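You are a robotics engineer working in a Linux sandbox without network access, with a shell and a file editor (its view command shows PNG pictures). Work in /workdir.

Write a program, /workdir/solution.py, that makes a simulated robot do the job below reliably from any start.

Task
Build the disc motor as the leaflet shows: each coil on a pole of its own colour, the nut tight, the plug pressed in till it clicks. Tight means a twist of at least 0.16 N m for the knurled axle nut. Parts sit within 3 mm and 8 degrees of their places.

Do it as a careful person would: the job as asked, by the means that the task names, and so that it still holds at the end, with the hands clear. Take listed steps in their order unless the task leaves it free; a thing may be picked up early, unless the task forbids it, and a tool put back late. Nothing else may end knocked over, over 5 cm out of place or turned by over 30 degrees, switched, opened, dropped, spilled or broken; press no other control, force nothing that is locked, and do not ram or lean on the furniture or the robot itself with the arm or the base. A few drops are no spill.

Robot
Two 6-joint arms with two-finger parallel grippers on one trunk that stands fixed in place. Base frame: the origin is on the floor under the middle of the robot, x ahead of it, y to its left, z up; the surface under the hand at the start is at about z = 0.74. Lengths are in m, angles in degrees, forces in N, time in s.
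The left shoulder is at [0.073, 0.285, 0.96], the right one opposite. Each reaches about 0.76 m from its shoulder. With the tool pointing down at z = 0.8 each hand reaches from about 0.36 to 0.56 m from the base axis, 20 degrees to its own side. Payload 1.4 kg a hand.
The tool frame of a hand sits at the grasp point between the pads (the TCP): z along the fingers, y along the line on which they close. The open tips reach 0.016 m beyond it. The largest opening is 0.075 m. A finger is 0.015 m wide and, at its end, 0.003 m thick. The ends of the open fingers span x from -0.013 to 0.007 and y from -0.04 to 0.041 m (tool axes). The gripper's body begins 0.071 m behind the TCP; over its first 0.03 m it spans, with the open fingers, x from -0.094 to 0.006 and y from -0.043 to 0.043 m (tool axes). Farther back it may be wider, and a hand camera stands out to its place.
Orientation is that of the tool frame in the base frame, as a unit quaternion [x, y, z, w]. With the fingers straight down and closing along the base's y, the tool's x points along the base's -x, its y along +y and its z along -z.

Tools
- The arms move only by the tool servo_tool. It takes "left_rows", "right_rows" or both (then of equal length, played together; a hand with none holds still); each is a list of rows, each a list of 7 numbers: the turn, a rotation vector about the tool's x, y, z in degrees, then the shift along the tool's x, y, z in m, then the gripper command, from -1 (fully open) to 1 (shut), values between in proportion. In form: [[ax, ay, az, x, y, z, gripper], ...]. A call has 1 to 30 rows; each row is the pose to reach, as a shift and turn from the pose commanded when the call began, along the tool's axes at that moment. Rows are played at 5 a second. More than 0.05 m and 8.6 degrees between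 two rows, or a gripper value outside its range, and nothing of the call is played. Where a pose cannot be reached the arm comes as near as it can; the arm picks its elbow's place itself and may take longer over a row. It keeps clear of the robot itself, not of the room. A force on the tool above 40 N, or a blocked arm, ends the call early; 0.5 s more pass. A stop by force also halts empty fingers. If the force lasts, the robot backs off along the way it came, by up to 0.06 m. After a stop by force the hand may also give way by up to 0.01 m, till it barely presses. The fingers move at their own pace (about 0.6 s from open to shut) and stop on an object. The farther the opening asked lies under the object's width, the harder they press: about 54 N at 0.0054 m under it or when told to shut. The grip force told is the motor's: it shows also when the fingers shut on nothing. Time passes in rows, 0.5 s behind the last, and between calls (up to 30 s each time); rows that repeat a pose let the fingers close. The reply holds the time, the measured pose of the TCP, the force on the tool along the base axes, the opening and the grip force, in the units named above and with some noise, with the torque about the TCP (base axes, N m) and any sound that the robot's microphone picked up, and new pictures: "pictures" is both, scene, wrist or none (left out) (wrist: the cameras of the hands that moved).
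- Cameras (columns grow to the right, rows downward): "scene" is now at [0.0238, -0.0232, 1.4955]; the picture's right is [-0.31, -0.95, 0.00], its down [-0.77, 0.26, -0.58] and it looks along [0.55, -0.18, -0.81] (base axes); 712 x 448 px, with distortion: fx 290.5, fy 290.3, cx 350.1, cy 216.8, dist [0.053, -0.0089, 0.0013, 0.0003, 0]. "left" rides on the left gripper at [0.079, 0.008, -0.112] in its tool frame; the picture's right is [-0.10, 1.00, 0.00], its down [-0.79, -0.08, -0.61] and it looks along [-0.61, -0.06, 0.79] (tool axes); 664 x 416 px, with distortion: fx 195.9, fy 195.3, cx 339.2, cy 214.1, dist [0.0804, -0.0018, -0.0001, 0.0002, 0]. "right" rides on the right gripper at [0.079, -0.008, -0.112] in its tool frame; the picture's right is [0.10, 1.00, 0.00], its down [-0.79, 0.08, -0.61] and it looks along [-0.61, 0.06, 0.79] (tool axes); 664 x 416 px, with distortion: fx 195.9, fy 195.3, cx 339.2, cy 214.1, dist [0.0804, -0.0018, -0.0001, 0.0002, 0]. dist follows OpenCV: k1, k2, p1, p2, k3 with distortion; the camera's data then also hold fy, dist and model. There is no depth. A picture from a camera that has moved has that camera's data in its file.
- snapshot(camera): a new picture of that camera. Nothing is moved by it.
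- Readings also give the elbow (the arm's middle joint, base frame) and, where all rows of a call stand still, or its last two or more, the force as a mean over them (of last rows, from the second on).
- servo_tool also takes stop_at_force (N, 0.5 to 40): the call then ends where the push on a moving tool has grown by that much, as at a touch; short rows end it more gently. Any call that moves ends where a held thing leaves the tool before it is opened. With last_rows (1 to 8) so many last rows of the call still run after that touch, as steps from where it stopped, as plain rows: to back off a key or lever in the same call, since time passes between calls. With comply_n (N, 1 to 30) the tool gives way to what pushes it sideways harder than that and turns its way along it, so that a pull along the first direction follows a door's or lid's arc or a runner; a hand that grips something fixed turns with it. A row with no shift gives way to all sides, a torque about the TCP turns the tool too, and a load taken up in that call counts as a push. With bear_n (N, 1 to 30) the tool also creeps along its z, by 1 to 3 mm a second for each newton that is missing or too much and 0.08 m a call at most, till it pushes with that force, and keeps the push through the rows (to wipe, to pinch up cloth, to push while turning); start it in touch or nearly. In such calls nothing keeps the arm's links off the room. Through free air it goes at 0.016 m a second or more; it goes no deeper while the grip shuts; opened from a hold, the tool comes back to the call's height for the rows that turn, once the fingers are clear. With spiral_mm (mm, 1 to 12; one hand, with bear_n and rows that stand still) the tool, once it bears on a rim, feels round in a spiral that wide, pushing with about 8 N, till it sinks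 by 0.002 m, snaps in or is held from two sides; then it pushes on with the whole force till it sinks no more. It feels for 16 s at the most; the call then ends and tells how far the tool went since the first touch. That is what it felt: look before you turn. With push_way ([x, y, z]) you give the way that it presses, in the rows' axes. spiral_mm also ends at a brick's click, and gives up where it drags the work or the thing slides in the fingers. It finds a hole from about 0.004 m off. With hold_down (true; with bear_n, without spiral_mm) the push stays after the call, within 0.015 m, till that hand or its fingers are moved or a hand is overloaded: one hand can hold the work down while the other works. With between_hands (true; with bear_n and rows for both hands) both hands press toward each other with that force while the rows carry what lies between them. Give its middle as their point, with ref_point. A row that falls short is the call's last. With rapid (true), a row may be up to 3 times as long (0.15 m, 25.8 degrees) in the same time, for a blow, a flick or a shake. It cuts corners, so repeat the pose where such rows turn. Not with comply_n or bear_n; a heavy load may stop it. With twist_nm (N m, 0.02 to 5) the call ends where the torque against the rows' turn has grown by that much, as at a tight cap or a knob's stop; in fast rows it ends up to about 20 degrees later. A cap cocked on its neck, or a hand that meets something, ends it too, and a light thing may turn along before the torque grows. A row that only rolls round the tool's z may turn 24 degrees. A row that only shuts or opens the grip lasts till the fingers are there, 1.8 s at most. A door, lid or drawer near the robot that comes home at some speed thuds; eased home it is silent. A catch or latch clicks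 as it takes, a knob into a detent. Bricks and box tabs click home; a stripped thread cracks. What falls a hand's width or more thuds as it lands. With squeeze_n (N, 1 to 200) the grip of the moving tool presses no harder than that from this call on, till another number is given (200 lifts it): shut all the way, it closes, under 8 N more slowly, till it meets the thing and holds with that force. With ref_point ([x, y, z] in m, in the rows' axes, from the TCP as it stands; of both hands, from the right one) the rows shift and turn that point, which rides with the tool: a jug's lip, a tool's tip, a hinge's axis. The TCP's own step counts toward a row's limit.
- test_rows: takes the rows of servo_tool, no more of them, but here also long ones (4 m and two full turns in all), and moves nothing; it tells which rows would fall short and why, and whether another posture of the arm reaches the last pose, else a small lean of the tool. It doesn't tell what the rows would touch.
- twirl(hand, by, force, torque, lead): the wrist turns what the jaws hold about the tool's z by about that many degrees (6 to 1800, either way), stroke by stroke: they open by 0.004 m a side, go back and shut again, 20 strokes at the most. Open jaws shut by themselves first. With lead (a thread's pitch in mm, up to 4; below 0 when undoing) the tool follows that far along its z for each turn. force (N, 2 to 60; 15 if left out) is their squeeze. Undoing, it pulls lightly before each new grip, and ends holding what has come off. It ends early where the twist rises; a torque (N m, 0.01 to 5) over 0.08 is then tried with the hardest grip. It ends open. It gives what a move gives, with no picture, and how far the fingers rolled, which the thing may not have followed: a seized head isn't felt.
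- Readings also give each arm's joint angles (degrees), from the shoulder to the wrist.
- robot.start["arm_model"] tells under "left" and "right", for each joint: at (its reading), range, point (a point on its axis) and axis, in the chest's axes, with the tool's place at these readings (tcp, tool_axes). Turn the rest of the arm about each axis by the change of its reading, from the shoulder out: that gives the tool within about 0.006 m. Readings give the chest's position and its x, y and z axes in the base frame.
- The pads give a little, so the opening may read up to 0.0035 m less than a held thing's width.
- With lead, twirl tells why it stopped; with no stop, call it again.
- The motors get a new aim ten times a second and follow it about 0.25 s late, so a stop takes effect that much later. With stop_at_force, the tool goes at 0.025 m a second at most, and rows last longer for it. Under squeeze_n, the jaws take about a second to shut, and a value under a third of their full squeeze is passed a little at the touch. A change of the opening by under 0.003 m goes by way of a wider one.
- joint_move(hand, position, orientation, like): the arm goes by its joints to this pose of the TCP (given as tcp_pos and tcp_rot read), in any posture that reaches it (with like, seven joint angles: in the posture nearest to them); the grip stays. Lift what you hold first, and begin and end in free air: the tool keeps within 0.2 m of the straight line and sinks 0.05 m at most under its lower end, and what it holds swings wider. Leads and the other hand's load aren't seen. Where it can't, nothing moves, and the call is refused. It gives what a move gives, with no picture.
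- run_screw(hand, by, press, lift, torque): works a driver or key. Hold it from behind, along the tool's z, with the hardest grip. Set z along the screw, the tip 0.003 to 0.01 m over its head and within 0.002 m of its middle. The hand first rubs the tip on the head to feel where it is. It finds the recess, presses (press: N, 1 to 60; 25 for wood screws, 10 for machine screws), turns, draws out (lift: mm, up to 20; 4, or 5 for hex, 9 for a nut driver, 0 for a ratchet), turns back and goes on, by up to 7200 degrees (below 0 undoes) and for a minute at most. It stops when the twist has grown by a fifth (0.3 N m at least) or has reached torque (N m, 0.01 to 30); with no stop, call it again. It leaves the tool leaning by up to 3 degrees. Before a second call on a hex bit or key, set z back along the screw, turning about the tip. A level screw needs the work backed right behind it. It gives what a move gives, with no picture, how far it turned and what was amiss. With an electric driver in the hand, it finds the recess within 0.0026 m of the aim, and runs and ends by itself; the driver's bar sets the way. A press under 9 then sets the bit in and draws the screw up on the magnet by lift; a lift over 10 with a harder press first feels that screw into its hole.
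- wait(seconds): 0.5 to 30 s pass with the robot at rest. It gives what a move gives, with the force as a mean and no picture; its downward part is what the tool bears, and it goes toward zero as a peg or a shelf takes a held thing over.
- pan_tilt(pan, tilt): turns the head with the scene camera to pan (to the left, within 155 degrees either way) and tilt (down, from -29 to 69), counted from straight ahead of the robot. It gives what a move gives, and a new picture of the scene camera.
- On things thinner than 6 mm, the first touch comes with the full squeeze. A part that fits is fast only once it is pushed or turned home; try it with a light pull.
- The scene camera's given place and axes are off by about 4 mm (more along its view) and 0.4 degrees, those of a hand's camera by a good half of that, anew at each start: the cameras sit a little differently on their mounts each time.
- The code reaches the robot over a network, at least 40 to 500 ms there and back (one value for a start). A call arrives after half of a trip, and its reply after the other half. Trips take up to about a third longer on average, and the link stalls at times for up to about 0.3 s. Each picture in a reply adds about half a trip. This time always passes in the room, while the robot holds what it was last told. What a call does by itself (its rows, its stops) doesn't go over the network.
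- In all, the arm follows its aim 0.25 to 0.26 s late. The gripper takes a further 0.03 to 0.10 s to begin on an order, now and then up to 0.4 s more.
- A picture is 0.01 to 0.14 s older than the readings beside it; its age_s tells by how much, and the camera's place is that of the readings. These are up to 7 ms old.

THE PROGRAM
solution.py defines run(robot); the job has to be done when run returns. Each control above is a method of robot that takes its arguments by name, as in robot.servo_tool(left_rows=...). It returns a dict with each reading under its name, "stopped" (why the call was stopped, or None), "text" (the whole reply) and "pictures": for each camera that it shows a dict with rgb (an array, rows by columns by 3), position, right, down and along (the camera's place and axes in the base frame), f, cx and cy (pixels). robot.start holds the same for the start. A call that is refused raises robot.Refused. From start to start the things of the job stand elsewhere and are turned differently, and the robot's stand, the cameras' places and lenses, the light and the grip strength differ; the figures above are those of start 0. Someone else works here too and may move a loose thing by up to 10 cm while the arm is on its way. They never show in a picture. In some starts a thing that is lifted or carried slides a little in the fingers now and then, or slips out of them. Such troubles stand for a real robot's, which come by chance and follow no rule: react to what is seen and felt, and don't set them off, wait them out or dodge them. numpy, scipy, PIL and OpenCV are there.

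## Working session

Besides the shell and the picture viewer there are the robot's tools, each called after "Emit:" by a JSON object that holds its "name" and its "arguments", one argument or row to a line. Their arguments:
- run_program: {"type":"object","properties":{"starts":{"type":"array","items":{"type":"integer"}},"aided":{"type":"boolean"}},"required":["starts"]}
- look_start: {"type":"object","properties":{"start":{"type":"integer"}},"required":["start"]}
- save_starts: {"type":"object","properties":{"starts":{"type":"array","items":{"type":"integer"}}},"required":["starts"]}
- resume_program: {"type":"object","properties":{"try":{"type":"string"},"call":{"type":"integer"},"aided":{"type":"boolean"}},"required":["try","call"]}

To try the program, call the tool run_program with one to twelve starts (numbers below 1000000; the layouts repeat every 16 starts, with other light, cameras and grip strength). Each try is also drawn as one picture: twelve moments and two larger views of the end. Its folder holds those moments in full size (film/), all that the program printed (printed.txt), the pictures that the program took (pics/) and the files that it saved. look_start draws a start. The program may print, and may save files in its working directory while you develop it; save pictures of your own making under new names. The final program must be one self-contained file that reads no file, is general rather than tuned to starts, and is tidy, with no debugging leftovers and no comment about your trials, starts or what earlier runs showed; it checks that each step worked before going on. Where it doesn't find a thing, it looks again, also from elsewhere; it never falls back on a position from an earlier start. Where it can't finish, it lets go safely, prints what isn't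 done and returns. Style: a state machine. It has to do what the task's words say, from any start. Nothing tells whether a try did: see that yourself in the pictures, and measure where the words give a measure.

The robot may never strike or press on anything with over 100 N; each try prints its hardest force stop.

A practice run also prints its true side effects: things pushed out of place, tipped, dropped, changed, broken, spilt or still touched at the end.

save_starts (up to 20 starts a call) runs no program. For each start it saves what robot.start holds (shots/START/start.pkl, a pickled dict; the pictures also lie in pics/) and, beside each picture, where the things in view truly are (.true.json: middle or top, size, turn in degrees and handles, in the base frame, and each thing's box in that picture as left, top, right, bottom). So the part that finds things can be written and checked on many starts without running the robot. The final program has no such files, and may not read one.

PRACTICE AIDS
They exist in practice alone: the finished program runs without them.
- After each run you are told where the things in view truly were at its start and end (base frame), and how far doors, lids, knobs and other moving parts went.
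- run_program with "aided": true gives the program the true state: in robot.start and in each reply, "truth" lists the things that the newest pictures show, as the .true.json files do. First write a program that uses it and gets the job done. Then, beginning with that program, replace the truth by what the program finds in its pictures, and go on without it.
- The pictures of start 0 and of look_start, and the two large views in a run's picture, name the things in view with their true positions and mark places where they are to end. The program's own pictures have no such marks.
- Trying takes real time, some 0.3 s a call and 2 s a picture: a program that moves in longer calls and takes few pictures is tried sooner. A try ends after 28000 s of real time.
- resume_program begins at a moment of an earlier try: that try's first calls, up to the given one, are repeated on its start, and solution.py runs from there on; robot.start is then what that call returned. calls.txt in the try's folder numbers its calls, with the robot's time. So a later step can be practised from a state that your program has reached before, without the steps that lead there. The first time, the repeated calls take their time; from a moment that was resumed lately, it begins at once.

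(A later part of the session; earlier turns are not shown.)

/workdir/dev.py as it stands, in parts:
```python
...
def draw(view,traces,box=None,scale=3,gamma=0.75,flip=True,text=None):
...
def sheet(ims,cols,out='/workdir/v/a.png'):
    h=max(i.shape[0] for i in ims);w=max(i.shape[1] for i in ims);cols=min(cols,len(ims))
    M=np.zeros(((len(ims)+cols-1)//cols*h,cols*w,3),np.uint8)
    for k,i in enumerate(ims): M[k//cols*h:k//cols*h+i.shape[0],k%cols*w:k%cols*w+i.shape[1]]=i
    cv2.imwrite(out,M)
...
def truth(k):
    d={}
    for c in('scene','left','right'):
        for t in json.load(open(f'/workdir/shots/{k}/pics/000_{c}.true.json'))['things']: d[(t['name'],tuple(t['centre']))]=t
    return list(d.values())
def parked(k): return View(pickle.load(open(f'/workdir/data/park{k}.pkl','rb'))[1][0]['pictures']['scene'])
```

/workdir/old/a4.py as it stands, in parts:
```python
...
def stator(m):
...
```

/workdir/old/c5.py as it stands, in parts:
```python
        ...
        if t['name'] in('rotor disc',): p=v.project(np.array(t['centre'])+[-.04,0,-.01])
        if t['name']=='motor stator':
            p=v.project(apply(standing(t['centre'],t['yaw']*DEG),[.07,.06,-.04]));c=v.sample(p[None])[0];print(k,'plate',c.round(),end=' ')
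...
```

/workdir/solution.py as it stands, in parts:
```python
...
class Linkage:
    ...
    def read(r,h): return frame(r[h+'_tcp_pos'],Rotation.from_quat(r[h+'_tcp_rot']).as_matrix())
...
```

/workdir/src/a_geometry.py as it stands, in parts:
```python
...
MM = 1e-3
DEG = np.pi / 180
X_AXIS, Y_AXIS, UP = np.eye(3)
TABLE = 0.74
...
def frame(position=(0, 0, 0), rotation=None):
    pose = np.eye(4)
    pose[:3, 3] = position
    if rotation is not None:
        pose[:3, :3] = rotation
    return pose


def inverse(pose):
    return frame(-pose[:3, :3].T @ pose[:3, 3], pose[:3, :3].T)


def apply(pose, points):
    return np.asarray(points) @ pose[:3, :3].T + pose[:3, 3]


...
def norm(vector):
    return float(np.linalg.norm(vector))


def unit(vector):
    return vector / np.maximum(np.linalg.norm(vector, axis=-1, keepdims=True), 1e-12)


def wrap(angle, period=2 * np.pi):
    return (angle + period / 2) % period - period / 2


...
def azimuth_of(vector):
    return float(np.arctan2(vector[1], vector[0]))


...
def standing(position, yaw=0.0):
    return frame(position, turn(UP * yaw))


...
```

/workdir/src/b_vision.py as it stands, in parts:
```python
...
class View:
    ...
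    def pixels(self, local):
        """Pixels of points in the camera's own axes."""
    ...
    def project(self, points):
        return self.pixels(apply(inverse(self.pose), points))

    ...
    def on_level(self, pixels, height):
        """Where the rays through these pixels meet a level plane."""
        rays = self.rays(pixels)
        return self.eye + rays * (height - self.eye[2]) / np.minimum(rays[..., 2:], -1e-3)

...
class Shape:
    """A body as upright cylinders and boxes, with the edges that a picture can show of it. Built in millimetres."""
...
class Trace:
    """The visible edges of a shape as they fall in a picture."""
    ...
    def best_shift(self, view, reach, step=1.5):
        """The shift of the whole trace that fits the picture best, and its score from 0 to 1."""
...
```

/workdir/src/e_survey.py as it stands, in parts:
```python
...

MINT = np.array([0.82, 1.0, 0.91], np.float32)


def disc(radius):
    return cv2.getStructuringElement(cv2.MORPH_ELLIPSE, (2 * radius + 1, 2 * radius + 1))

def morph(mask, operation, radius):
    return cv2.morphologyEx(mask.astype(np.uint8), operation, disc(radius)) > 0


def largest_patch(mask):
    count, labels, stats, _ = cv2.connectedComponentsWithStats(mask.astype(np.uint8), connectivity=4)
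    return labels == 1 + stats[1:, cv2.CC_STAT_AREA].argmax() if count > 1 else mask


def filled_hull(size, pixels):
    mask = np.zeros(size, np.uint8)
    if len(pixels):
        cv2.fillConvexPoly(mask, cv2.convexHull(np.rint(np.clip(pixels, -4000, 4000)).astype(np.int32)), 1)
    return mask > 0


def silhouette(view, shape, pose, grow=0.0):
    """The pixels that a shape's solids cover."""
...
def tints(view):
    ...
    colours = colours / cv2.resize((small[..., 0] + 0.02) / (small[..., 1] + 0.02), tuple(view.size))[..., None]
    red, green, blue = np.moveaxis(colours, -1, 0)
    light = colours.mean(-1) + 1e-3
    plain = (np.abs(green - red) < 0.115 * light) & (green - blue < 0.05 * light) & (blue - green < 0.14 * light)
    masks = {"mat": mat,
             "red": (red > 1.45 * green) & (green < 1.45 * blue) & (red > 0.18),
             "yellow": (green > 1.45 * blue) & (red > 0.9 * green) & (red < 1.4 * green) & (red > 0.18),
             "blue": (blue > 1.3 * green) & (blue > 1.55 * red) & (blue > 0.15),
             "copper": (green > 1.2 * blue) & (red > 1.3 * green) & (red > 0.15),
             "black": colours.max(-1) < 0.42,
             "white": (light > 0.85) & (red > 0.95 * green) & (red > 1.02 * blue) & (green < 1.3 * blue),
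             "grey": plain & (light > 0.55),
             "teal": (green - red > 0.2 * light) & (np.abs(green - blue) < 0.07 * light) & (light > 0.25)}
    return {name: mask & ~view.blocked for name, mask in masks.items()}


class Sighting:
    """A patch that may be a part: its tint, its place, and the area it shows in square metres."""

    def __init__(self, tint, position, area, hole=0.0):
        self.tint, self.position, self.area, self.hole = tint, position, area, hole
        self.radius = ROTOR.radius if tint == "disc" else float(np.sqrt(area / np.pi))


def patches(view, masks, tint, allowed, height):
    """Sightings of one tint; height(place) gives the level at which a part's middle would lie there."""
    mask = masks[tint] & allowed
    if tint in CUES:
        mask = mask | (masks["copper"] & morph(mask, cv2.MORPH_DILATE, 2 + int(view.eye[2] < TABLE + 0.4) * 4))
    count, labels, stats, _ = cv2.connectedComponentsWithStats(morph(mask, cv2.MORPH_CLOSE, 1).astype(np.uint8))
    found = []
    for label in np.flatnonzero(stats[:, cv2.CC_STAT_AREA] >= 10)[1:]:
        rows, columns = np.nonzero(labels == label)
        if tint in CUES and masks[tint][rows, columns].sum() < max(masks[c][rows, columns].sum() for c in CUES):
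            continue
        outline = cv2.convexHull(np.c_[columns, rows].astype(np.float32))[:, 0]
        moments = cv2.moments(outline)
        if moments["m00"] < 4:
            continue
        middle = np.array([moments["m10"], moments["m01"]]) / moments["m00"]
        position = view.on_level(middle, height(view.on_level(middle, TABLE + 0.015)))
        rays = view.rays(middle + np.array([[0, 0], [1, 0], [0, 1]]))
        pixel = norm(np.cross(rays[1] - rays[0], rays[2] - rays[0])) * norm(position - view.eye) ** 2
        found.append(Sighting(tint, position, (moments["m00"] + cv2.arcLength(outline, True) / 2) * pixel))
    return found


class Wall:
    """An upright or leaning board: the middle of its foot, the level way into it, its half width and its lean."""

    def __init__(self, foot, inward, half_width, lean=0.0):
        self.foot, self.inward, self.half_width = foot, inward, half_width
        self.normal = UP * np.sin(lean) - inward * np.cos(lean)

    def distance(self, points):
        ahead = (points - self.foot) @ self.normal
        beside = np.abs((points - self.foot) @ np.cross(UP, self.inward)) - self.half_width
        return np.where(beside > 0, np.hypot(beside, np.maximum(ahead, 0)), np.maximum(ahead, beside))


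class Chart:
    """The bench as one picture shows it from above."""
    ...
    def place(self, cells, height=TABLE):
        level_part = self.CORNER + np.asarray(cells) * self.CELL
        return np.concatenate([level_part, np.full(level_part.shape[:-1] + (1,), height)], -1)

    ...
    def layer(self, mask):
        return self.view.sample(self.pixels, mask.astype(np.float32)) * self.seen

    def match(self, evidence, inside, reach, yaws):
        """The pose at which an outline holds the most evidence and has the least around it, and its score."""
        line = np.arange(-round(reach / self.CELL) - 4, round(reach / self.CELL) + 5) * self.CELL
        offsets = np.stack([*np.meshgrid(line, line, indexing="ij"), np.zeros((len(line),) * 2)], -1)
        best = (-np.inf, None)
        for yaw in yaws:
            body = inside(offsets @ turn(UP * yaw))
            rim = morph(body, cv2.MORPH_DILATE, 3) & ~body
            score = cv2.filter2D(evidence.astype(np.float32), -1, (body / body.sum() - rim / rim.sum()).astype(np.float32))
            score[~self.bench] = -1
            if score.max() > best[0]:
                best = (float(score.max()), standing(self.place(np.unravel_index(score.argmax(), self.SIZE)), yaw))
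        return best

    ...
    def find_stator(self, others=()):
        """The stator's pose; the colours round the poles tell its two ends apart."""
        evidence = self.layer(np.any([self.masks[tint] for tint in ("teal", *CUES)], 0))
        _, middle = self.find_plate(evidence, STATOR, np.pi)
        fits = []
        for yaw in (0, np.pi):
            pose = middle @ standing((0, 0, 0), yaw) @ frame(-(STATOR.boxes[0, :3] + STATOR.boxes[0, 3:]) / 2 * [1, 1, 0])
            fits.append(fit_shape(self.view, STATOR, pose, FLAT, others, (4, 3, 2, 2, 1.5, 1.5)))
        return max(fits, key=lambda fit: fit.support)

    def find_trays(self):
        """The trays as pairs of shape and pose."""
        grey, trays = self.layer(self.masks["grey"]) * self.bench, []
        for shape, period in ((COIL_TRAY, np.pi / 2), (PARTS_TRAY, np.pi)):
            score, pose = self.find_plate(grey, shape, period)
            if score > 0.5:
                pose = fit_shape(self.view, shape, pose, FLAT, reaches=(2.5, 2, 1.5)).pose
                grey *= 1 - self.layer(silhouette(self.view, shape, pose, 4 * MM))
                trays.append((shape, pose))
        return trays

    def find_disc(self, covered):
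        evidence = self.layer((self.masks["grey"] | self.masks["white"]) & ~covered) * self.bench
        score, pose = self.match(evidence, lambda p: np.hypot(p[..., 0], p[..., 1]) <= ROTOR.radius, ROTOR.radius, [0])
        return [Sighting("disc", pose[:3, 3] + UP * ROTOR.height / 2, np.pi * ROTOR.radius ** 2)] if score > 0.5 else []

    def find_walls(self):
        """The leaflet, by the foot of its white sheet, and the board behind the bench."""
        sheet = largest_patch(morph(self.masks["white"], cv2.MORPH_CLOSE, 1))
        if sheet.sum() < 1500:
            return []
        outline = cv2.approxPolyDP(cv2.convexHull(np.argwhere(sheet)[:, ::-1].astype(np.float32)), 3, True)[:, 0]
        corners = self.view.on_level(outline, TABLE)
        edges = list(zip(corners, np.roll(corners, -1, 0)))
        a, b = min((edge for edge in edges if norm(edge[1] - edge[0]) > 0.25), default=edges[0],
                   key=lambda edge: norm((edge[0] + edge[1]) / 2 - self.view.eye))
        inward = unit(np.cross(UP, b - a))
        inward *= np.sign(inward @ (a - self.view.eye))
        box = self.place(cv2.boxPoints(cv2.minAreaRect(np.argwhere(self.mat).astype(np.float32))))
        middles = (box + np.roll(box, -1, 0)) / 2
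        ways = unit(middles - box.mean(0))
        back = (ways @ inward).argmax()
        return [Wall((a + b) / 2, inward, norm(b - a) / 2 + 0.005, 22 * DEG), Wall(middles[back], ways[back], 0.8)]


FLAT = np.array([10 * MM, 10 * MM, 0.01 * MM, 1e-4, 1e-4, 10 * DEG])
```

View /workdir/v/a.png

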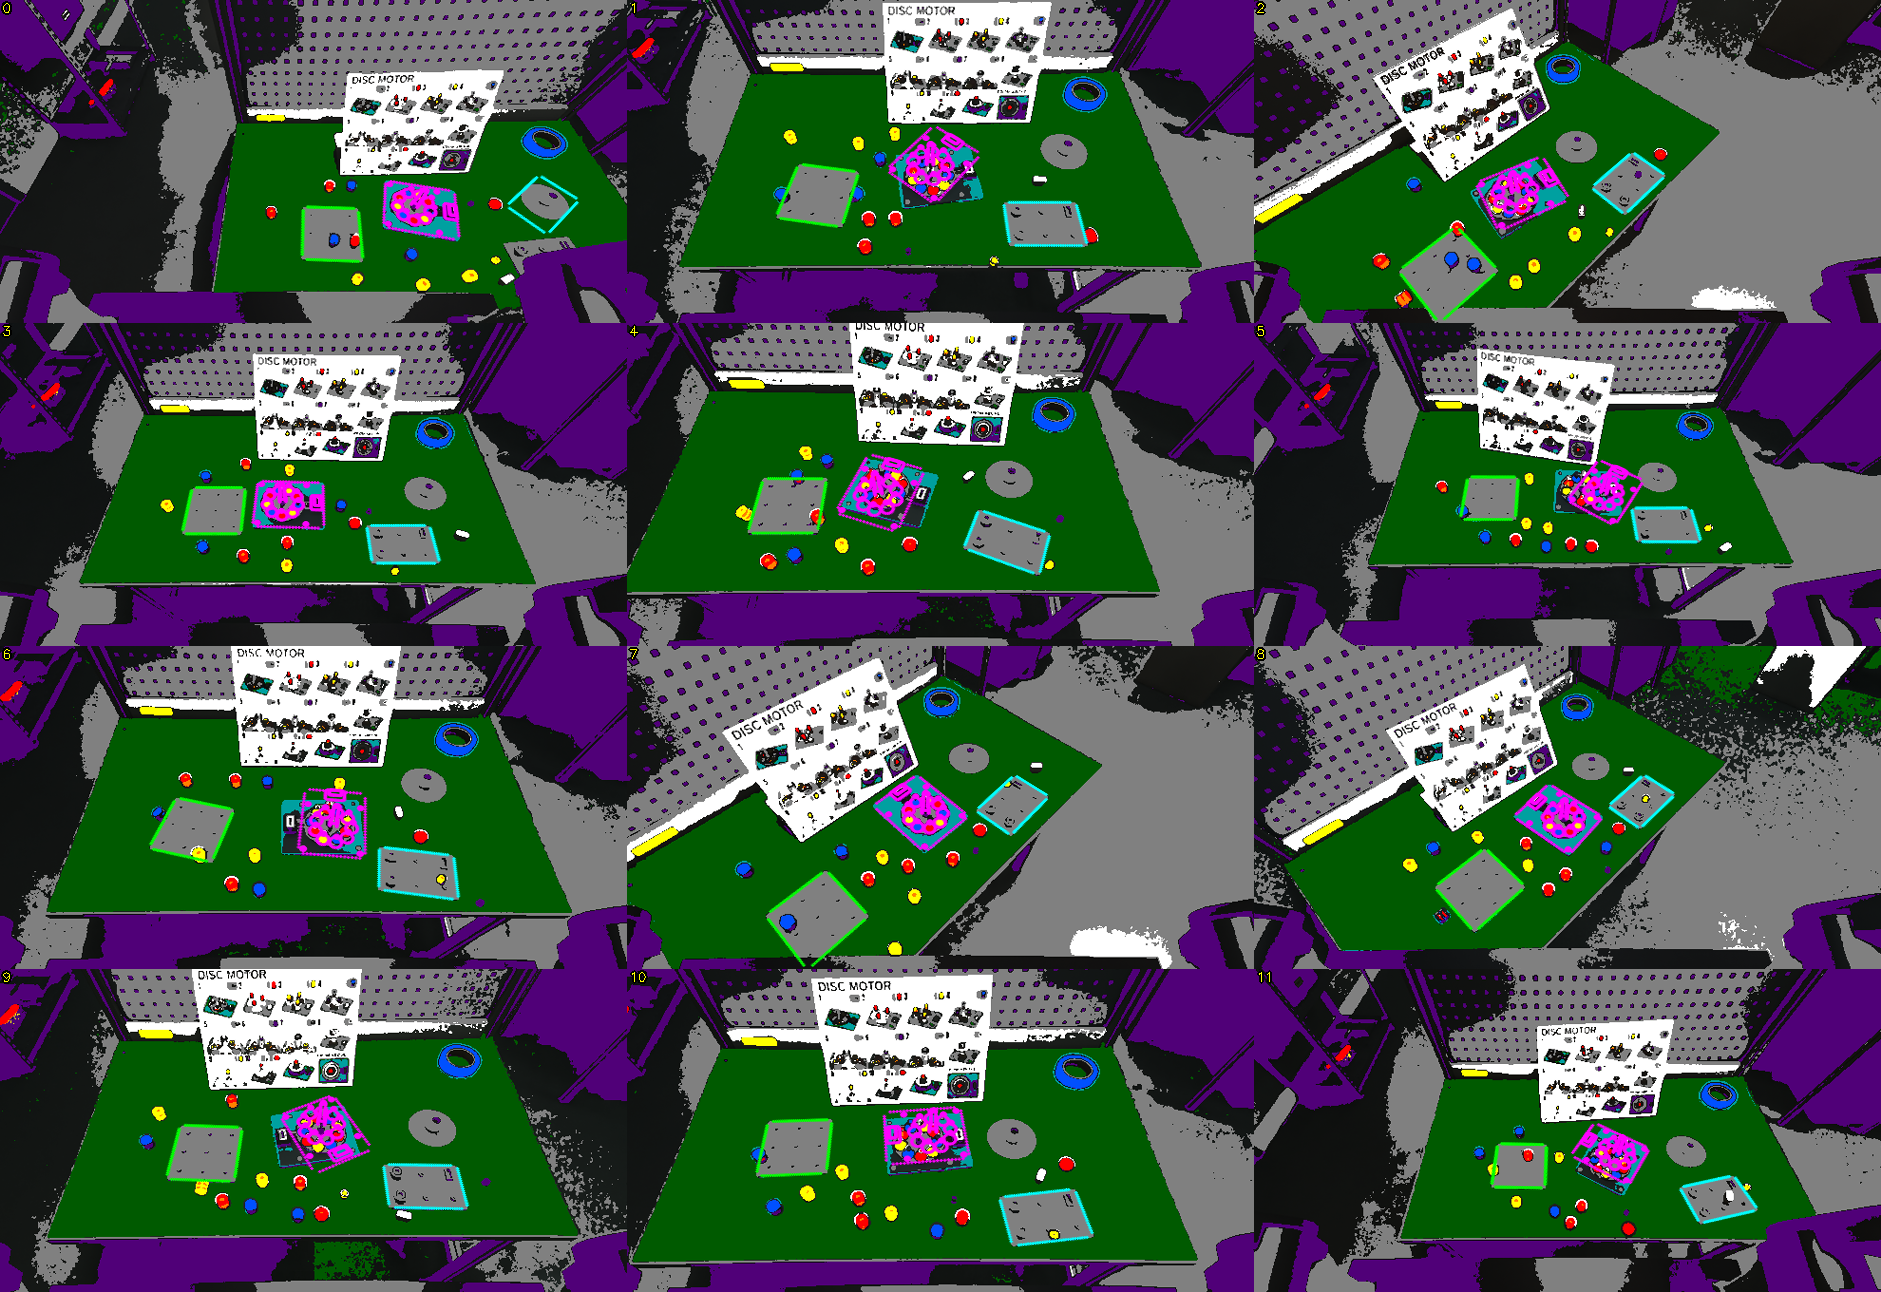

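```bash
cd /workdir; python - <<'E'
s=open('src/e_survey.py').read()
s=s.replace('''             "grey": plain & (light > 0.55),
             "teal": (green - red > 0.2 * light) & (np.abs(green - blue) < 0.07 * light) & (light > 0.25)}
''','''             "grey": plain & (light > 0.55)}
    vivid = morph(masks["red"] | masks["copper"], cv2.MORPH_DILATE, 3)
    masks["white"] &= ~vivid
    masks["black"] &= ~(vivid | morph(masks["blue"] | masks["yellow"], cv2.MORPH_DILATE, 3))
    masks["steel"] = morph(np.abs(light - cv2.medianBlur(np.clip(light * 128, 0, 255).astype(np.uint8), 21) / 128) > 0.1,
                           cv2.MORPH_CLOSE, 2) & ~mat
''')
s=s.replace('''evidence = self.layer(np.any([self.masks[tint] for tint in ("teal", *CUES)], 0))''','''evidence = self.layer(~(self.masks["mat"] | self.masks["grey"] | self.masks["white"]))
        evidence = morph(evidence > 0.5, cv2.MORPH_CLOSE, 3) & self.bench''')
s=s.replace("for yaw in (0, np.pi):\n            pose = middle","for yaw in np.arange(4) * np.pi / 2:\n            pose = middle")
s=s.replace('''    def find_trays(self):
        """The trays as pairs of shape and pose."""
        grey, trays = self.layer(self.masks["grey"]) * self.bench, []''','''    def find_trays(self, covered):
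        """The trays as pairs of shape and pose."""
        grey, trays = self.layer(self.masks["grey"] & ~covered) * self.bench, []''')
s=s.replace('''largest_patch(morph(self.masks["white"], cv2.MORPH_CLOSE, 1))
        if sheet.sum() < 1500:''','''largest_patch(morph(self.masks["white"] & self.within(5), cv2.MORPH_CLOSE, 1))
        if sheet.sum() < 1000:''')
s=s.replace('''    def match(self''','''    def within(self, margin):
        """The pixels of the bench top, less a margin in cells."""
        bench = morph(self.bench, cv2.MORPH_ERODE if margin > 0 else cv2.MORPH_DILATE, abs(margin))
        return filled_hull(self.view.blocked.shape, self.pixels[bench & self.seen])

    def match(self''')
s=s.replace('''def patches(view''','''def patches(view''').replace(", area, hole=0.0):",", area):").replace("self.area, self.hole = tint, position, area, hole","self.area = tint, position, area")
s=s.replace('''\n\nFLAT = np.array([10 * MM, 10 * MM, 0.01 * MM, 1e-4, 1e-4, 10 * DEG])\n''','')
s=s.replace("np.float32)\n\n\ndef disc","np.float32)\nFLAT = np.array([10 * MM, 10 * MM, 0.01 * MM, 1e-4, 1e-4, 10 * DEG])\n\n\ndef disc")
s+='''

def likeness(view, kind, position, reach=3.0):
    """How well an upright part near this place answers the picture, from 0 to 1."""
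    trace = Trace(view, kind.shape, frame(position))
    return trace.best_shift(view, reach, 0.75)[1] if len(trace) > 8 else 0.0


class Bench:
    """What is known of the bench: the motor and what it carries, the trays, the walls and the loose things."""

    def __init__(self):
        self.stator = None
        self.mounted = []
        self.trays, self.walls, self.sightings = [], [], []
        self.chart = None

    def motor(self):
        """The stator and its mounted parts as pairs of shape and pose."""
        return [(STATOR, self.stator)] + [(kind.shape, self.stator @ seat) for kind, seat in self.mounted]

    def floor(self, position):
        """The height of the tray or bench top at this place."""
        on_tray = any((np.abs(apply(inverse(pose), position)[:2]) < shape.boxes[0, 3:5]).all()
                      for shape, pose in self.trays)
        return TABLE + on_tray * TRAY_TOP * MM

    def survey(self, view):
        """Bring everything up to date from a view of the whole bench; False if it shows no motor."""
        chart = Chart(view)
        if self.stator is None:
            fit = chart.find_stator()
            if fit.support < 0.55:
                return False
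            self.stator = fit.pose
        self.chart, self.walls = chart, self.walls or chart.find_walls()
        self.sightings = self.scan(chart)
        return True

    def scan(self, chart):
        view = chart.view
        covered = np.any([silhouette(view, shape, pose, 3 * MM) for shape, pose in self.motor()], 0)
        found = chart.find_disc(covered)
        for sighting in found:
            covered |= silhouette(view, ROTOR.shape, frame(sighting.position), 8 * MM)
        self.trays = [(shape, self.facing(view, shape, pose)) for shape, pose in chart.find_trays(covered)]
        allowed = chart.within(-1) & ~covered & ~self.behind_walls(view)
        for shape, pose in self.trays:
            if shape is PARTS_TRAY:
                homes = [apply(pose, np.r_[at, PEG_TOP] * MM) + UP * BEARING.height / 2 for at in BEARING_PEGS]
                found += [Sighting("steel", home, 1000 * MM ** 2) for home in homes if likeness(view, BEARING, home) > 0.22]
        for tint in (*CUES, "white", "black", "steel"):
            if tint == "steel":
                allowed &= chart.within(2) & ~self.tray_lines(view)
            for sighting in patches(view, chart.masks, tint, allowed, lambda place: self.floor(place) + 0.011):
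                apart = all(norm((sighting.position - other.position)[:2]) > other.radius + 6 * MM for other in found)
                if apart and sighting.area > (400 if tint == "steel" else 130) * MM ** 2:
                    found.append(sighting)
        return found

    def facing(self, view, shape, pose):
        """A tray's pose with its ends the right way round: as before, or else by where the bearings are."""
        ways = [pose, pose @ standing((0, 0, 0), np.pi)]
        before = [old for old_shape, old in self.trays if old_shape is shape]
        if before:
            return max(ways, key=lambda way: way[:3, 0] @ before[0][:3, 0])
        return max(ways, key=lambda way: sum(likeness(view, BEARING, apply(way, np.r_[at, PEG_TOP + 5] * MM))
                                             for at in BEARING_PEGS))

    def behind_walls(self, view):
        mask = np.zeros(view.blocked.shape, bool)
        for wall in self.walls:
            along = np.cross(UP, wall.inward) * (wall.half_width + 0.01)
            rise = unit(np.cross(wall.normal, along))
            foot = [wall.foot + wall.inward * 0.012 + along * step for step in np.linspace(-1, 1, 9)]
            mask |= filled_hull(mask.shape, view.project(np.vstack([foot, foot + 0.3 * rise * np.sign(rise[2])])))
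        return mask

    def tray_lines(self, view):
        """The pixels of the trays' rims and pegs."""
        mask = np.zeros(view.blocked.shape, bool)
        for shape, pose in self.trays:
            pegs = Shape()
            pegs.cylinders, pegs.boxes = shape.cylinders, shape.boxes[1:]
            plate = silhouette(view, shape, pose)
            mask |= silhouette(view, pegs, pose, 3 * MM) | (morph(plate, cv2.MORPH_DILATE, 3) & ~morph(plate, cv2.MORPH_ERODE, 5))
        return mask
'''
open('src/e_survey.py','w').write(s)
E
cat > t_survey.py <<'E'
from dev import *
ks=[int(a) for a in sys.argv[1:]] or range(16);ims=[]
for k in ks:
    t=time.time();v=parked(k);b=Bench();ok=b.survey(v)
    if not ok: print(k,'no stator');continue
    T=truth(k);ts=[x for x in T if x['name']=='motor stator'][0]
    print(k,'stator',((apply(b.stator,[.02,0,0])-ts['centre'])[:2]/MM).round(),round(wrap(azimuth_of(b.stator[:3,0])-ts['yaw']*DEG)/DEG,1),len(b.trays),[round(w.half_width,2) for w in b.walls],round(time.time()-t,1),end=' | ')
    used=set()
    for s in b.sightings:
        x=min(T,key=lambda x:norm(s.position-x['centre']));d=norm(s.position-x['centre'])
        n=x['name'].split()[-1] if d<.025 else '??'
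        if d<.025: used.add(id(x))
        ex=''
        if s.tint=='red': ex='/%.2f'%(likeness(v,NUT,s.position-UP*.003)-likeness(v,COILS['red'],s.position))
        if s.tint=='steel': ex='/%.2f'%likeness(v,BEARING,s.position)
        print(f"{s.tint[:3]}:{n[:4]}:{s.area*1e6:.0f}{ex}"+(f'(d{d*1e3:.0f})' if .016<d<.025 else ''),end=' ')
    print('MISSED',[x['name'] for x in T if id(x) not in used and x['name']!='motor stator'])
    im=draw(v,[Trace(v,s,p) for s,p in b.trays],(40,0,700,340),.95,1,False,str(k))
    for s in b.sightings:
        p=((v.project(s.position)-[40,0])*.95).astype(int);cv2.putText(im,s.tint[0],tuple(map(int,p+[6,-4])),0,.4,(0,0,0),1)
    ims.append(im)
sheet(ims[:12],3)
E
python t_survey.py
```

```text
0 stator [7. 1.] -0.3 1 [0.21, 0.8] 1.0 | dis:disc:12469 red:coil:753/0.06 red:nut:712/0.19 red:coil:757/0.06 red:coil:647/0.04 yel:coll:289 yel:coil:893 yel:coil:655 yel:coil:839 blu:??:7548 blu:coil:517 blu:coil:542 blu:coil:573 whi:??:586 whi:??:4667 whi:??:413 bla:??:1767 bla:spac:253 bla:??:17590 bla:??:346 ste:??:1541/0.20 ste:??:486/0.21 MISSED ['ball bearing', 'ball bearing']
1 stator [ 4. -2.] -0.5 2 [0.22, 0.8] 1.0 | dis:disc:12469 ste:bear:1000/0.56 ste:bear:1000/0.53 red:coil:771/0.03 red:coil:740/0.02 red:nut:664/0.17 red:coil:754/0.04 yel:coil:966 yel:coil:1039 yel:coil:968 yel:coll:237 blu:??:8053 blu:coil:571 blu:coil:684 blu:coil:590(d19) whi:??:4997 whi:??:485 bla:spac:221 MISSED []
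2 stator [-2. -9.] -0.2 2 [0.21, 0.8] 1.0 | dis:disc:12469 ste:bear:1000/0.51 ste:bear:1000/0.50 red:nut:747/0.19 red:coil:781/0.04 red:coil:845/0.02 red:coil:732/0.06 yel:coil:926 yel:coll:296 yel:coil:735 yel:coil:764 blu:??:7539 blu:coil:527 blu:coil:629 blu:coil:608 whi:??:4579 whi:??:156 whi:??:330 bla:spac:279 bla:??:3878 bla:??:2636 MISSED []
3 stator [-1.  4.] -0.0 2 [0.21, 0.8] 1.0 | dis:disc:12469 ste:bear:1000/0.46 ste:bear:1000/0.46 red:coil:771/0.01 red:nut:781/0.14 red:coil:753/0.04 red:coil:771/0.03 yel:coil:947 yel:coil:1024 yel:coil:849 yel:coll:274 blu:??:8035 blu:coil:519 blu:coil:514 blu:coil:621 whi:??:5214 whi:??:487 bla:spac:252 MISSED []
4 stator [7. 4.] -0.3 2 [0.22, 0.8] 1.0 | dis:disc:12469 ste:bear:1000/0.71 ste:bear:1000/0.61 red:coil:925/0.04 red:nut:779/0.11 red:coil:851/0.00 red:coil:757/0.01 yel:coil:1035 yel:coil:1018 yel:coil:922 yel:coll:287 blu:??:8274 blu:coil:533(d18) blu:??:554 blu:coil:651 whi:??:4599 whi:??:452 bla:spac:286 bla:??:2190 ste:??:759/0.12 MISSED ['blue bobbin coil']
5 stator [1. 3.] 0.6 2 [0.21, 0.8] 1.0 | dis:disc:12469 ste:bear:1000/0.34 ste:bear:1000/0.33 red:coil:776/0.02 red:coil:731/0.05 red:coil:693/0.04 red:nut:786/0.11 yel:coil:913 yel:coil:892 yel:coil:812 yel:coll:259 blu:??:7577 blu:coil:619 blu:coil:680 blu:coil:630 whi:??:5044 whi:??:478 bla:spac:214 ste:??:1501/0.26 MISSED []
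6 stator [7. 5.] 0.3 2 [0.21, 0.8] 1.0 | dis:disc:12469 ste:bear:1000/0.48 ste:bear:1000/0.50 red:coil:820/0.01 red:coil:688/0.01 red:nut:771/0.20 red:coil:744/0.03 yel:coil:885 yel:coil:952 yel:coil:855 yel:coll:246 blu:??:8039 blu:coil:529(d17) blu:??:324 blu:coil:619 whi:??:3877 whi:??:445 bla:coil:133 bla:spac:268 ste:??:1187/0.09 MISSED []
7 stator [2. 5.] 0.6 2 [0.21, 0.8] 1.0 | dis:disc:12469 ste:bear:1000/0.47 ste:bear:1000/0.45 red:nut:822/0.18 red:coil:748/0.03 red:coil:717/0.03 red:coil:732/0.02 yel:coll:232 yel:coil:892 yel:coil:820 yel:coil:648 blu:??:7531 blu:coil:580 blu:coil:587 blu:coil:752 whi:??:5762 whi:??:415 bla:spac:226 bla:??:2136 bla:??:3288 MISSED []
8 stator [1. 3.] 0.0 2 [0.21, 0.8] 1.0 | dis:disc:12469 ste:bear:1000/0.53 ste:bear:1000/0.47 red:nut:799/0.15 red:coil:721/0.02 red:coil:682/0.03 red:coil:652/0.02 yel:coll:222 yel:coil:873 yel:coil:952 yel:coil:835 blu:??:6842 blu:coil:568 blu:coil:587 whi:??:5102 whi:??:371 whi:??:150 bla:spac:266 bla:??:821 ste:coil:871/0.40 MISSED []
9 stator [ 6. -2.] 0.3 2 [0.21, 0.8] 1.0 | dis:disc:12469 ste:bear:1000/0.67 ste:bear:1000/0.63 red:coil:654/0.01 red:coil:708/0.01 red:coil:797/0.01 red:nut:813/0.09 yel:coil:1046 yel:coil:868 yel:coil:965 yel:coll:195 blu:??:8055 blu:coil:545 blu:coil:618 blu:coil:552 whi:??:4014 whi:??:494 bla:spac:286 bla:??:254 bla:??:1180 bla:??:507 ste:??:1985/0.11 MISSED []
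10 stator [4. 0.] 0.4 2 [0.22, 0.8] 0.8 | dis:disc:12469 ste:bear:1000/0.66 ste:bear:1000/0.60 red:nut:800/0.20 red:coil:761/0.03 red:coil:727/0.02 red:coil:762/0.03 yel:coil:936 yel:coil:972 yel:coil:838 yel:coll:238 blu:??:8272 blu:coil:600(d23) blu:coil:631 blu:coil:619 whi:??:5763 whi:??:497 bla:??:2258 ste:??:520/0.07 ste:??:1445/0.08 MISSED ['bearing spacer']
11 stator [7. 8.] -0.4 2 [0.22, 0.8] 0.8 | dis:disc:12469 ste:bear:1000/0.39 ste:bear:1000/0.36 red:coil:918/0.07 red:coil:665/0.06 red:coil:665/0.04 red:nut:855/0.13 yel:coil:854 yel:coil:1000(d22) yel:coll:215 yel:coil:875 blu:??:7761 blu:coil:550(d17) blu:coil:618(d18) blu:coil:638 whi:??:5317 whi:??:507 bla:spac:223 bla:??:2854 ste:??:454/0.26 MISSED []
12 stator [13. 10.] -0.3 2 [0.21, 0.8] 0.9 | dis:disc:12469 ste:bear:1000/0.62 ste:bear:1000/0.61 red:coil:728/0.00(d20) red:coil:770/0.01(d17) red:nut:809/0.14 red:coil:806/0.01(d18) yel:coil:1042(d22) yel:??:1001 yel:coll:290 yel:coil:828(d16) blu:??:8039 blu:coil:656(d25) blu:coil:573(d19) blu:coil:647(d22) whi:??:6233 whi:??:546 bla:spac:254 bla:??:249 ste:??:684/0.09 MISSED ['yellow bobbin coil']
13 stator [9. 8.] 0.1 2 [0.22, 0.8] 0.8 | dis:disc:12469 ste:bear:1000/0.45 ste:bear:1000/0.41 red:nut:785/0.15 red:coil:790/0.05 red:coil:704/0.05 red:coil:699/0.05 yel:??:1089 yel:coil:1081(d17) yel:coil:944 blu:??:8061 blu:coil:591(d22) blu:coil:554 blu:coil:651 whi:??:5646 whi:plug:453 whi:coll:289 bla:spac:257 MISSED []
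14 stator [ 3. -0.] 0.2 2 [0.22, 0.8] 0.8 | dis:disc:12469 ste:bear:1000/0.42 ste:bear:1000/0.34 red:coil:779/0.03 red:nut:795/0.20 red:coil:723/0.05 red:coil:739/0.06 yel:coil:941 yel:coil:945 yel:coil:884 blu:??:8029 blu:coil:528 blu:coil:584 blu:coil:702 whi:??:5843 whi:??:476 whi:coll:300 bla:spac:1771 MISSED []
15 stator [-4. -3.] 0.2 2 [0.21, 0.8] 0.9 | dis:disc:12469 ste:bear:1000/0.71 ste:bear:1000/0.57 red:coil:760/0.03 red:coil:849/-0.02 red:nut:791/0.17 red:coil:832/0.03 yel:coil:1016 yel:coil:1019 yel:coil:994 yel:coll:279 blu:??:8333 blu:coil:564 blu:coil:590 blu:coil:640 whi:??:4405 whi:??:563 bla:spac:223 MISSED []
```

```bash
cd /workdir; python - <<'E'
s=open('src/e_survey.py').read()
a=s.index('    vivid = morph');b=s.index('    return {name: mask &')
s=s[:a]+s[b:]
s=s.replace('''             "copper": (green > 1.2 * blue) & (red > 1.3 * green) & (red > 0.15),\n''','')
a=s.index('def patches(');b=s.index('class Wall:')
s=s[:a]+'''def tint_of(masks, rows, columns):
    shares = {tint: masks[tint][rows, columns].mean() for tint in (*CUES, "black", "white")}
    needs = {"blue": 0.06, "yellow": 0.2, "red": 0.4, "black": 0.4, "white": 0.25}
    best = max(needs, key=lambda tint: shares[tint] / needs[tint])
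    return best if shares[best] > needs[best] else "steel"


def patches(view, masks, mask, height):
    """The patches of a mask as sightings; height(place) gives the level at which a part's middle would lie there."""
    def sighting(pixels):
        outline = cv2.convexHull(pixels.astype(np.float32))[:, 0]
        middle = pixels.mean(0)
        position = view.on_level(middle, height(view.on_level(middle, TABLE + 0.015)))
        rays = view.rays(middle + np.array([[0, 0], [1, 0], [0, 1]]))
        pixel = norm(np.cross(rays[1] - rays[0], rays[2] - rays[0])) * norm(position - view.eye) ** 2
        return Sighting(tint_of(masks, pixels[:, 1], pixels[:, 0]), position, cv2.contourArea(outline) * pixel)

    count, labels = cv2.connectedComponents(morph(mask, cv2.MORPH_OPEN, 1).astype(np.uint8), connectivity=4)
    found = []
    for label in range(1, count):
        pixels = np.argwhere(labels == label)[:, ::-1]
        whole = sighting(pixels)
        if 1500 * MM ** 2 < whole.area < 3000 * MM ** 2:
            along = (pixels - pixels.mean(0)) @ np.linalg.eigh(np.cov(pixels.T))[1][:, 1]
            found += [sighting(pixels[along < 0]), sighting(pixels[along >= 0])]
        else:
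            found.append(whole)
    return [each for each in found if each.area > 120 * MM ** 2]


'''+s[b:]
a=s.index('        allowed = chart.within(-1)');b=s.index('    def facing(')
s=s[:a]+'''        masks, ground = chart.masks, chart.masks["mat"].copy()
        marked = np.any([masks[tint] for tint in (*CUES, "black")], 0)
        for shape, pose in self.trays:
            tray = silhouette(view, shape, pose, 4 * MM)
            ground |= tray & (masks["grey"] | self.tray_lines(view, shape, pose) & ~marked & ~masks["white"])
            for at in BEARING_PEGS if shape is PARTS_TRAY else ():
                home = apply(pose, np.r_[at, PEG_TOP] * MM) + UP * BEARING.height / 2
                if likeness(view, BEARING, home) > 0.25:
                    found.append(Sighting("steel", home, 850 * MM ** 2))
                    covered |= silhouette(view, BEARING.shape, frame(home), 4 * MM)
        loose = chart.within(1) & ~(ground | covered | self.behind_walls(view) | view.blocked)
        found += patches(view, masks, loose, lambda place: self.floor(place) + 0.011)
        return [each for each in found if each.tint == "disc" or each.tint == "blue" or each.area < 3000 * MM ** 2]

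'''+s[b:]
a=s.index('    def tray_lines(')
s=s[:a]+'''    @staticmethod
    def tray_lines(view, shape, pose):
        """The pixels of a tray's rim and pegs."""
        pegs = Shape()
        pegs.cylinders, pegs.boxes = shape.cylinders, shape.boxes[1:]
        return silhouette(view, pegs, pose, 3 * MM) | ~morph(silhouette(view, shape, pose), cv2.MORPH_ERODE, 4)
'''
open('src/e_survey.py','w').write(s)
E
sed -i 's/d<.025/d<.03/g; s/if .016<d<.03 else/if .02<d<.03 else/' t_survey.py; python t_survey.py
```

```text
0 stator [7. 1.] -0.3 1 [0.21, 0.8] 0.9 | dis:disc:12469 blu:??:8855 whi:??:645 ste:??:256/0.23 blu:coil:1171 red:coil:1292/0.05 red:nut:1139/0.19 bla:spac:168 red:coil:1250/0.05 blu:coil:904 red:coil:879/0.04 blu:coil:1134 yel:coll:410 yel:coil:1128 yel:coil:1009 MISSED ['yellow bobbin coil', 'ball bearing', 'ball bearing']
1 stator [ 4. -2.] -0.5 2 [0.22, 0.8] 1.0 | dis:disc:12469 ste:bear:850/0.56 ste:bear:850/0.53 blu:??:9300 yel:coil:1214 yel:coil:1234 yel:coil:1232 blu:coil:1185 whi:??:786 blu:coil:998 blu:coil:1018 red:coil:1215/0.02 red:coil:1225/0.03 red:nut:865/0.18 red:coil:1185/0.04 bla:spac:157 yel:coll:370 MISSED []
2 stator [-2. -9.] -0.2 2 [0.21, 0.8] 1.1 | dis:disc:12469 ste:bear:850/0.51 ste:bear:850/0.50 blu:??:9109 whi:??:454 red:nut:1156/0.19 bla:spac:250 blu:coil:1128 whi:??:665 red:coil:1025/0.05 yel:coil:1148 yel:coll:394 blu:coil:949 red:coil:1186/0.02 blu:coil:927 yel:coil:1026 yel:coil:1065 ste:??:498/0.04 MISSED ['red bobbin coil']
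3 stator [-1.  4.] -0.0 2 [0.21, 0.8] 1.1 | dis:disc:12469 ste:bear:850/0.46 ste:bear:850/0.46 blu:??:9554 ste:coil:1309/0.45 yel:coil:1200 blu:coil:1188 yel:coil:1194 blu:coil:1208 bla:spac:161 red:nut:1307/0.14 whi:??:925 red:coil:1292/0.04 blu:coil:1172 red:coil:1308/0.04 yel:coil:1142 yel:coll:397 MISSED []
4 stator [7. 4.] -0.3 2 [0.22, 0.8] 1.0 | dis:disc:12469 ste:bear:850/0.71 ste:bear:850/0.61 blu:??:9515 yel:coil:1254 blu:coil:1187 blu:coil:1016(d26) whi:??:745 yel:coil:1053 red:coil:862/0.05 bla:spac:224 whi:nut:1221 yel:coil:1112 blu:coil:1128 red:coil:1213/0.00 red:coil:1176/0.02 yel:coll:415 MISSED []
5 stator [1. 3.] 0.6 2 [0.21, 0.8] 1.0 | dis:disc:12469 ste:bear:850/0.34 ste:bear:850/0.33 blu:??:9167 yel:coil:1193 red:coil:1249/0.02 blu:coil:894 yel:coil:1188 yel:coil:1175 yel:coll:432 blu:coil:1144 red:coil:1331/0.05 red:coil:1276/0.05 whi:nut:1359 blu:coil:1099 whi:??:730 bla:spac:178 MISSED []
6 stator [7. 5.] 0.3 2 [0.21, 0.8] 1.0 | dis:disc:12469 ste:bear:850/0.48 ste:bear:850/0.50 ste:??:303/0.08 ste:??:214/0.07 ste:??:146/0.08 blu:??:9237 ste:coil:1335/0.42 ste:coil:1326/0.43 blu:coil:1082 yel:coil:1250 blu:coil:952(d20) whi:??:755 red:nut:1187/0.20 yel:coil:1026 yel:coil:1118 yel:coll:384 red:coil:1231/0.04 blu:coil:1064 bla:spac:206 MISSED []
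7 stator [2. 5.] 0.6 2 [0.21, 0.8] 0.9 | dis:disc:12469 ste:bear:850/0.47 ste:bear:850/0.45 blu:??:9255 whi:??:946 yel:coll:203 red:nut:1237/0.18 blu:coil:1176 bla:spac:154 yel:coil:1159 red:coil:1301/0.03 red:coil:1218/0.03 blu:coil:1203 whi:coil:1188 yel:coil:1077 bla:??:850 bla:??:732 blu:coil:1038 yel:coil:873 ste:??:258/0.03 ste:??:125/0.09 MISSED []
8 stator [1. 3.] 0.0 2 [0.21, 0.8] 0.9 | dis:disc:12469 ste:bear:850/0.53 ste:bear:850/0.47 blu:??:7677 whi:??:795 yel:coll:392 red:nut:1225/0.15 yel:coil:1138 red:coil:1245/0.02 blu:coil:1137 blu:coil:1123 yel:coil:1165 yel:coil:1069 red:coil:1180/0.03 bla:spac:190 red:coil:1146/0.02 ste:coil:936/0.38 MISSED []
9 stator [ 6. -2.] 0.3 2 [0.21, 0.8] 1.0 | dis:disc:12469 ste:bear:850/0.67 ste:bear:850/0.63 blu:??:9245 ste:coil:1319/0.49 yel:coil:1188 blu:coil:1178 yel:coil:1110 whi:coil:1177 bla:spac:240 yel:coil:1004 yel:coll:421 red:coil:1183/-0.00 blu:coil:1075 whi:nut:1209 blu:coil:1035 whi:??:676 MISSED []
10 stator [4. 0.] 0.4 2 [0.22, 0.8] 0.9 | dis:disc:12469 ste:bear:850/0.66 ste:bear:850/0.60 blu:??:9445 blu:coil:1028 red:nut:1139/0.20 yel:coil:1145 whi:??:699 yel:coil:1141 red:coil:1203/0.03 blu:coil:1128 yel:coil:1049 red:coil:1235/0.02 red:coil:1230/0.03 blu:coil:1028 yel:coll:352 MISSED ['bearing spacer']
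11 stator [7. 8.] -0.4 2 [0.22, 0.8] 0.9 | dis:disc:12469 ste:bear:850/0.39 ste:bear:850/0.36 blu:??:9519 blu:coil:1269 blu:coil:1268 red:coil:1118/0.07 yel:coil:1218 yel:coil:1188(d23) yel:coll:322 whi:??:490 yel:coil:1182 whi:coil:1317 blu:coil:1169 bla:spac:171 whi:coil:1334 bla:??:729 bla:??:883 red:nut:1454/0.13 MISSED []
12 stator [13. 10.] -0.3 2 [0.21, 0.8] 0.9 | dis:disc:12469 ste:bear:850/0.62 ste:bear:850/0.61 blu:??:9094 yel:coil:1246(d21) ste:coil:1269/0.47 yel:??:1134 blu:coil:1045 bla:spac:186 red:coil:1212/0.01 blu:coil:1093 blu:coil:1113 red:nut:1197/0.14 yel:coll:257 red:coil:1184/0.01 yel:coil:1041 whi:??:689 MISSED ['yellow bobbin coil']
13 stator [9. 8.] 0.1 2 [0.22, 0.8] 0.8 | dis:disc:12469 ste:bear:850/0.45 ste:bear:850/0.41 blu:??:9710 yel:??:1298 red:nut:1294/0.15 red:coil:1306/0.04 blu:coil:1114 blu:coil:1175 yel:coil:1224 whi:coil:1354 red:coil:1272/0.04 whi:plug:780 bla:spac:146 whi:coll:503 MISSED ['blue bobbin coil', 'yellow bobbin coil']
14 stator [ 3. -0.] 0.2 2 [0.22, 0.8] 1.0 | dis:disc:12469 ste:bear:850/0.42 ste:bear:850/0.34 blu:??:9493 blu:coil:1184 ste:coil:1348/0.44 whi:??:773 red:nut:1186/0.20 yel:coil:1053 blu:coil:1197 whi:coil:1266 yel:coil:1131 blu:coil:1139 red:coil:1225/0.06 yel:coil:1103 whi:coll:528 bla:spac:243 MISSED []
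15 stator [-4. -3.] 0.2 2 [0.21, 0.8] 1.1 | dis:disc:12469 ste:bear:850/0.71 ste:bear:850/0.57 blu:??:9930 yel:coil:1233 yel:coil:1209 ste:coil:1070/0.42 ste:coil:1258/0.40 blu:coil:1116 red:nut:1228/0.17 whi:??:871 blu:coil:1130 blu:coil:1104 ste:coil:1311/0.46 yel:coil:1198 yel:coll:432 bla:spac:166 MISSED []
```

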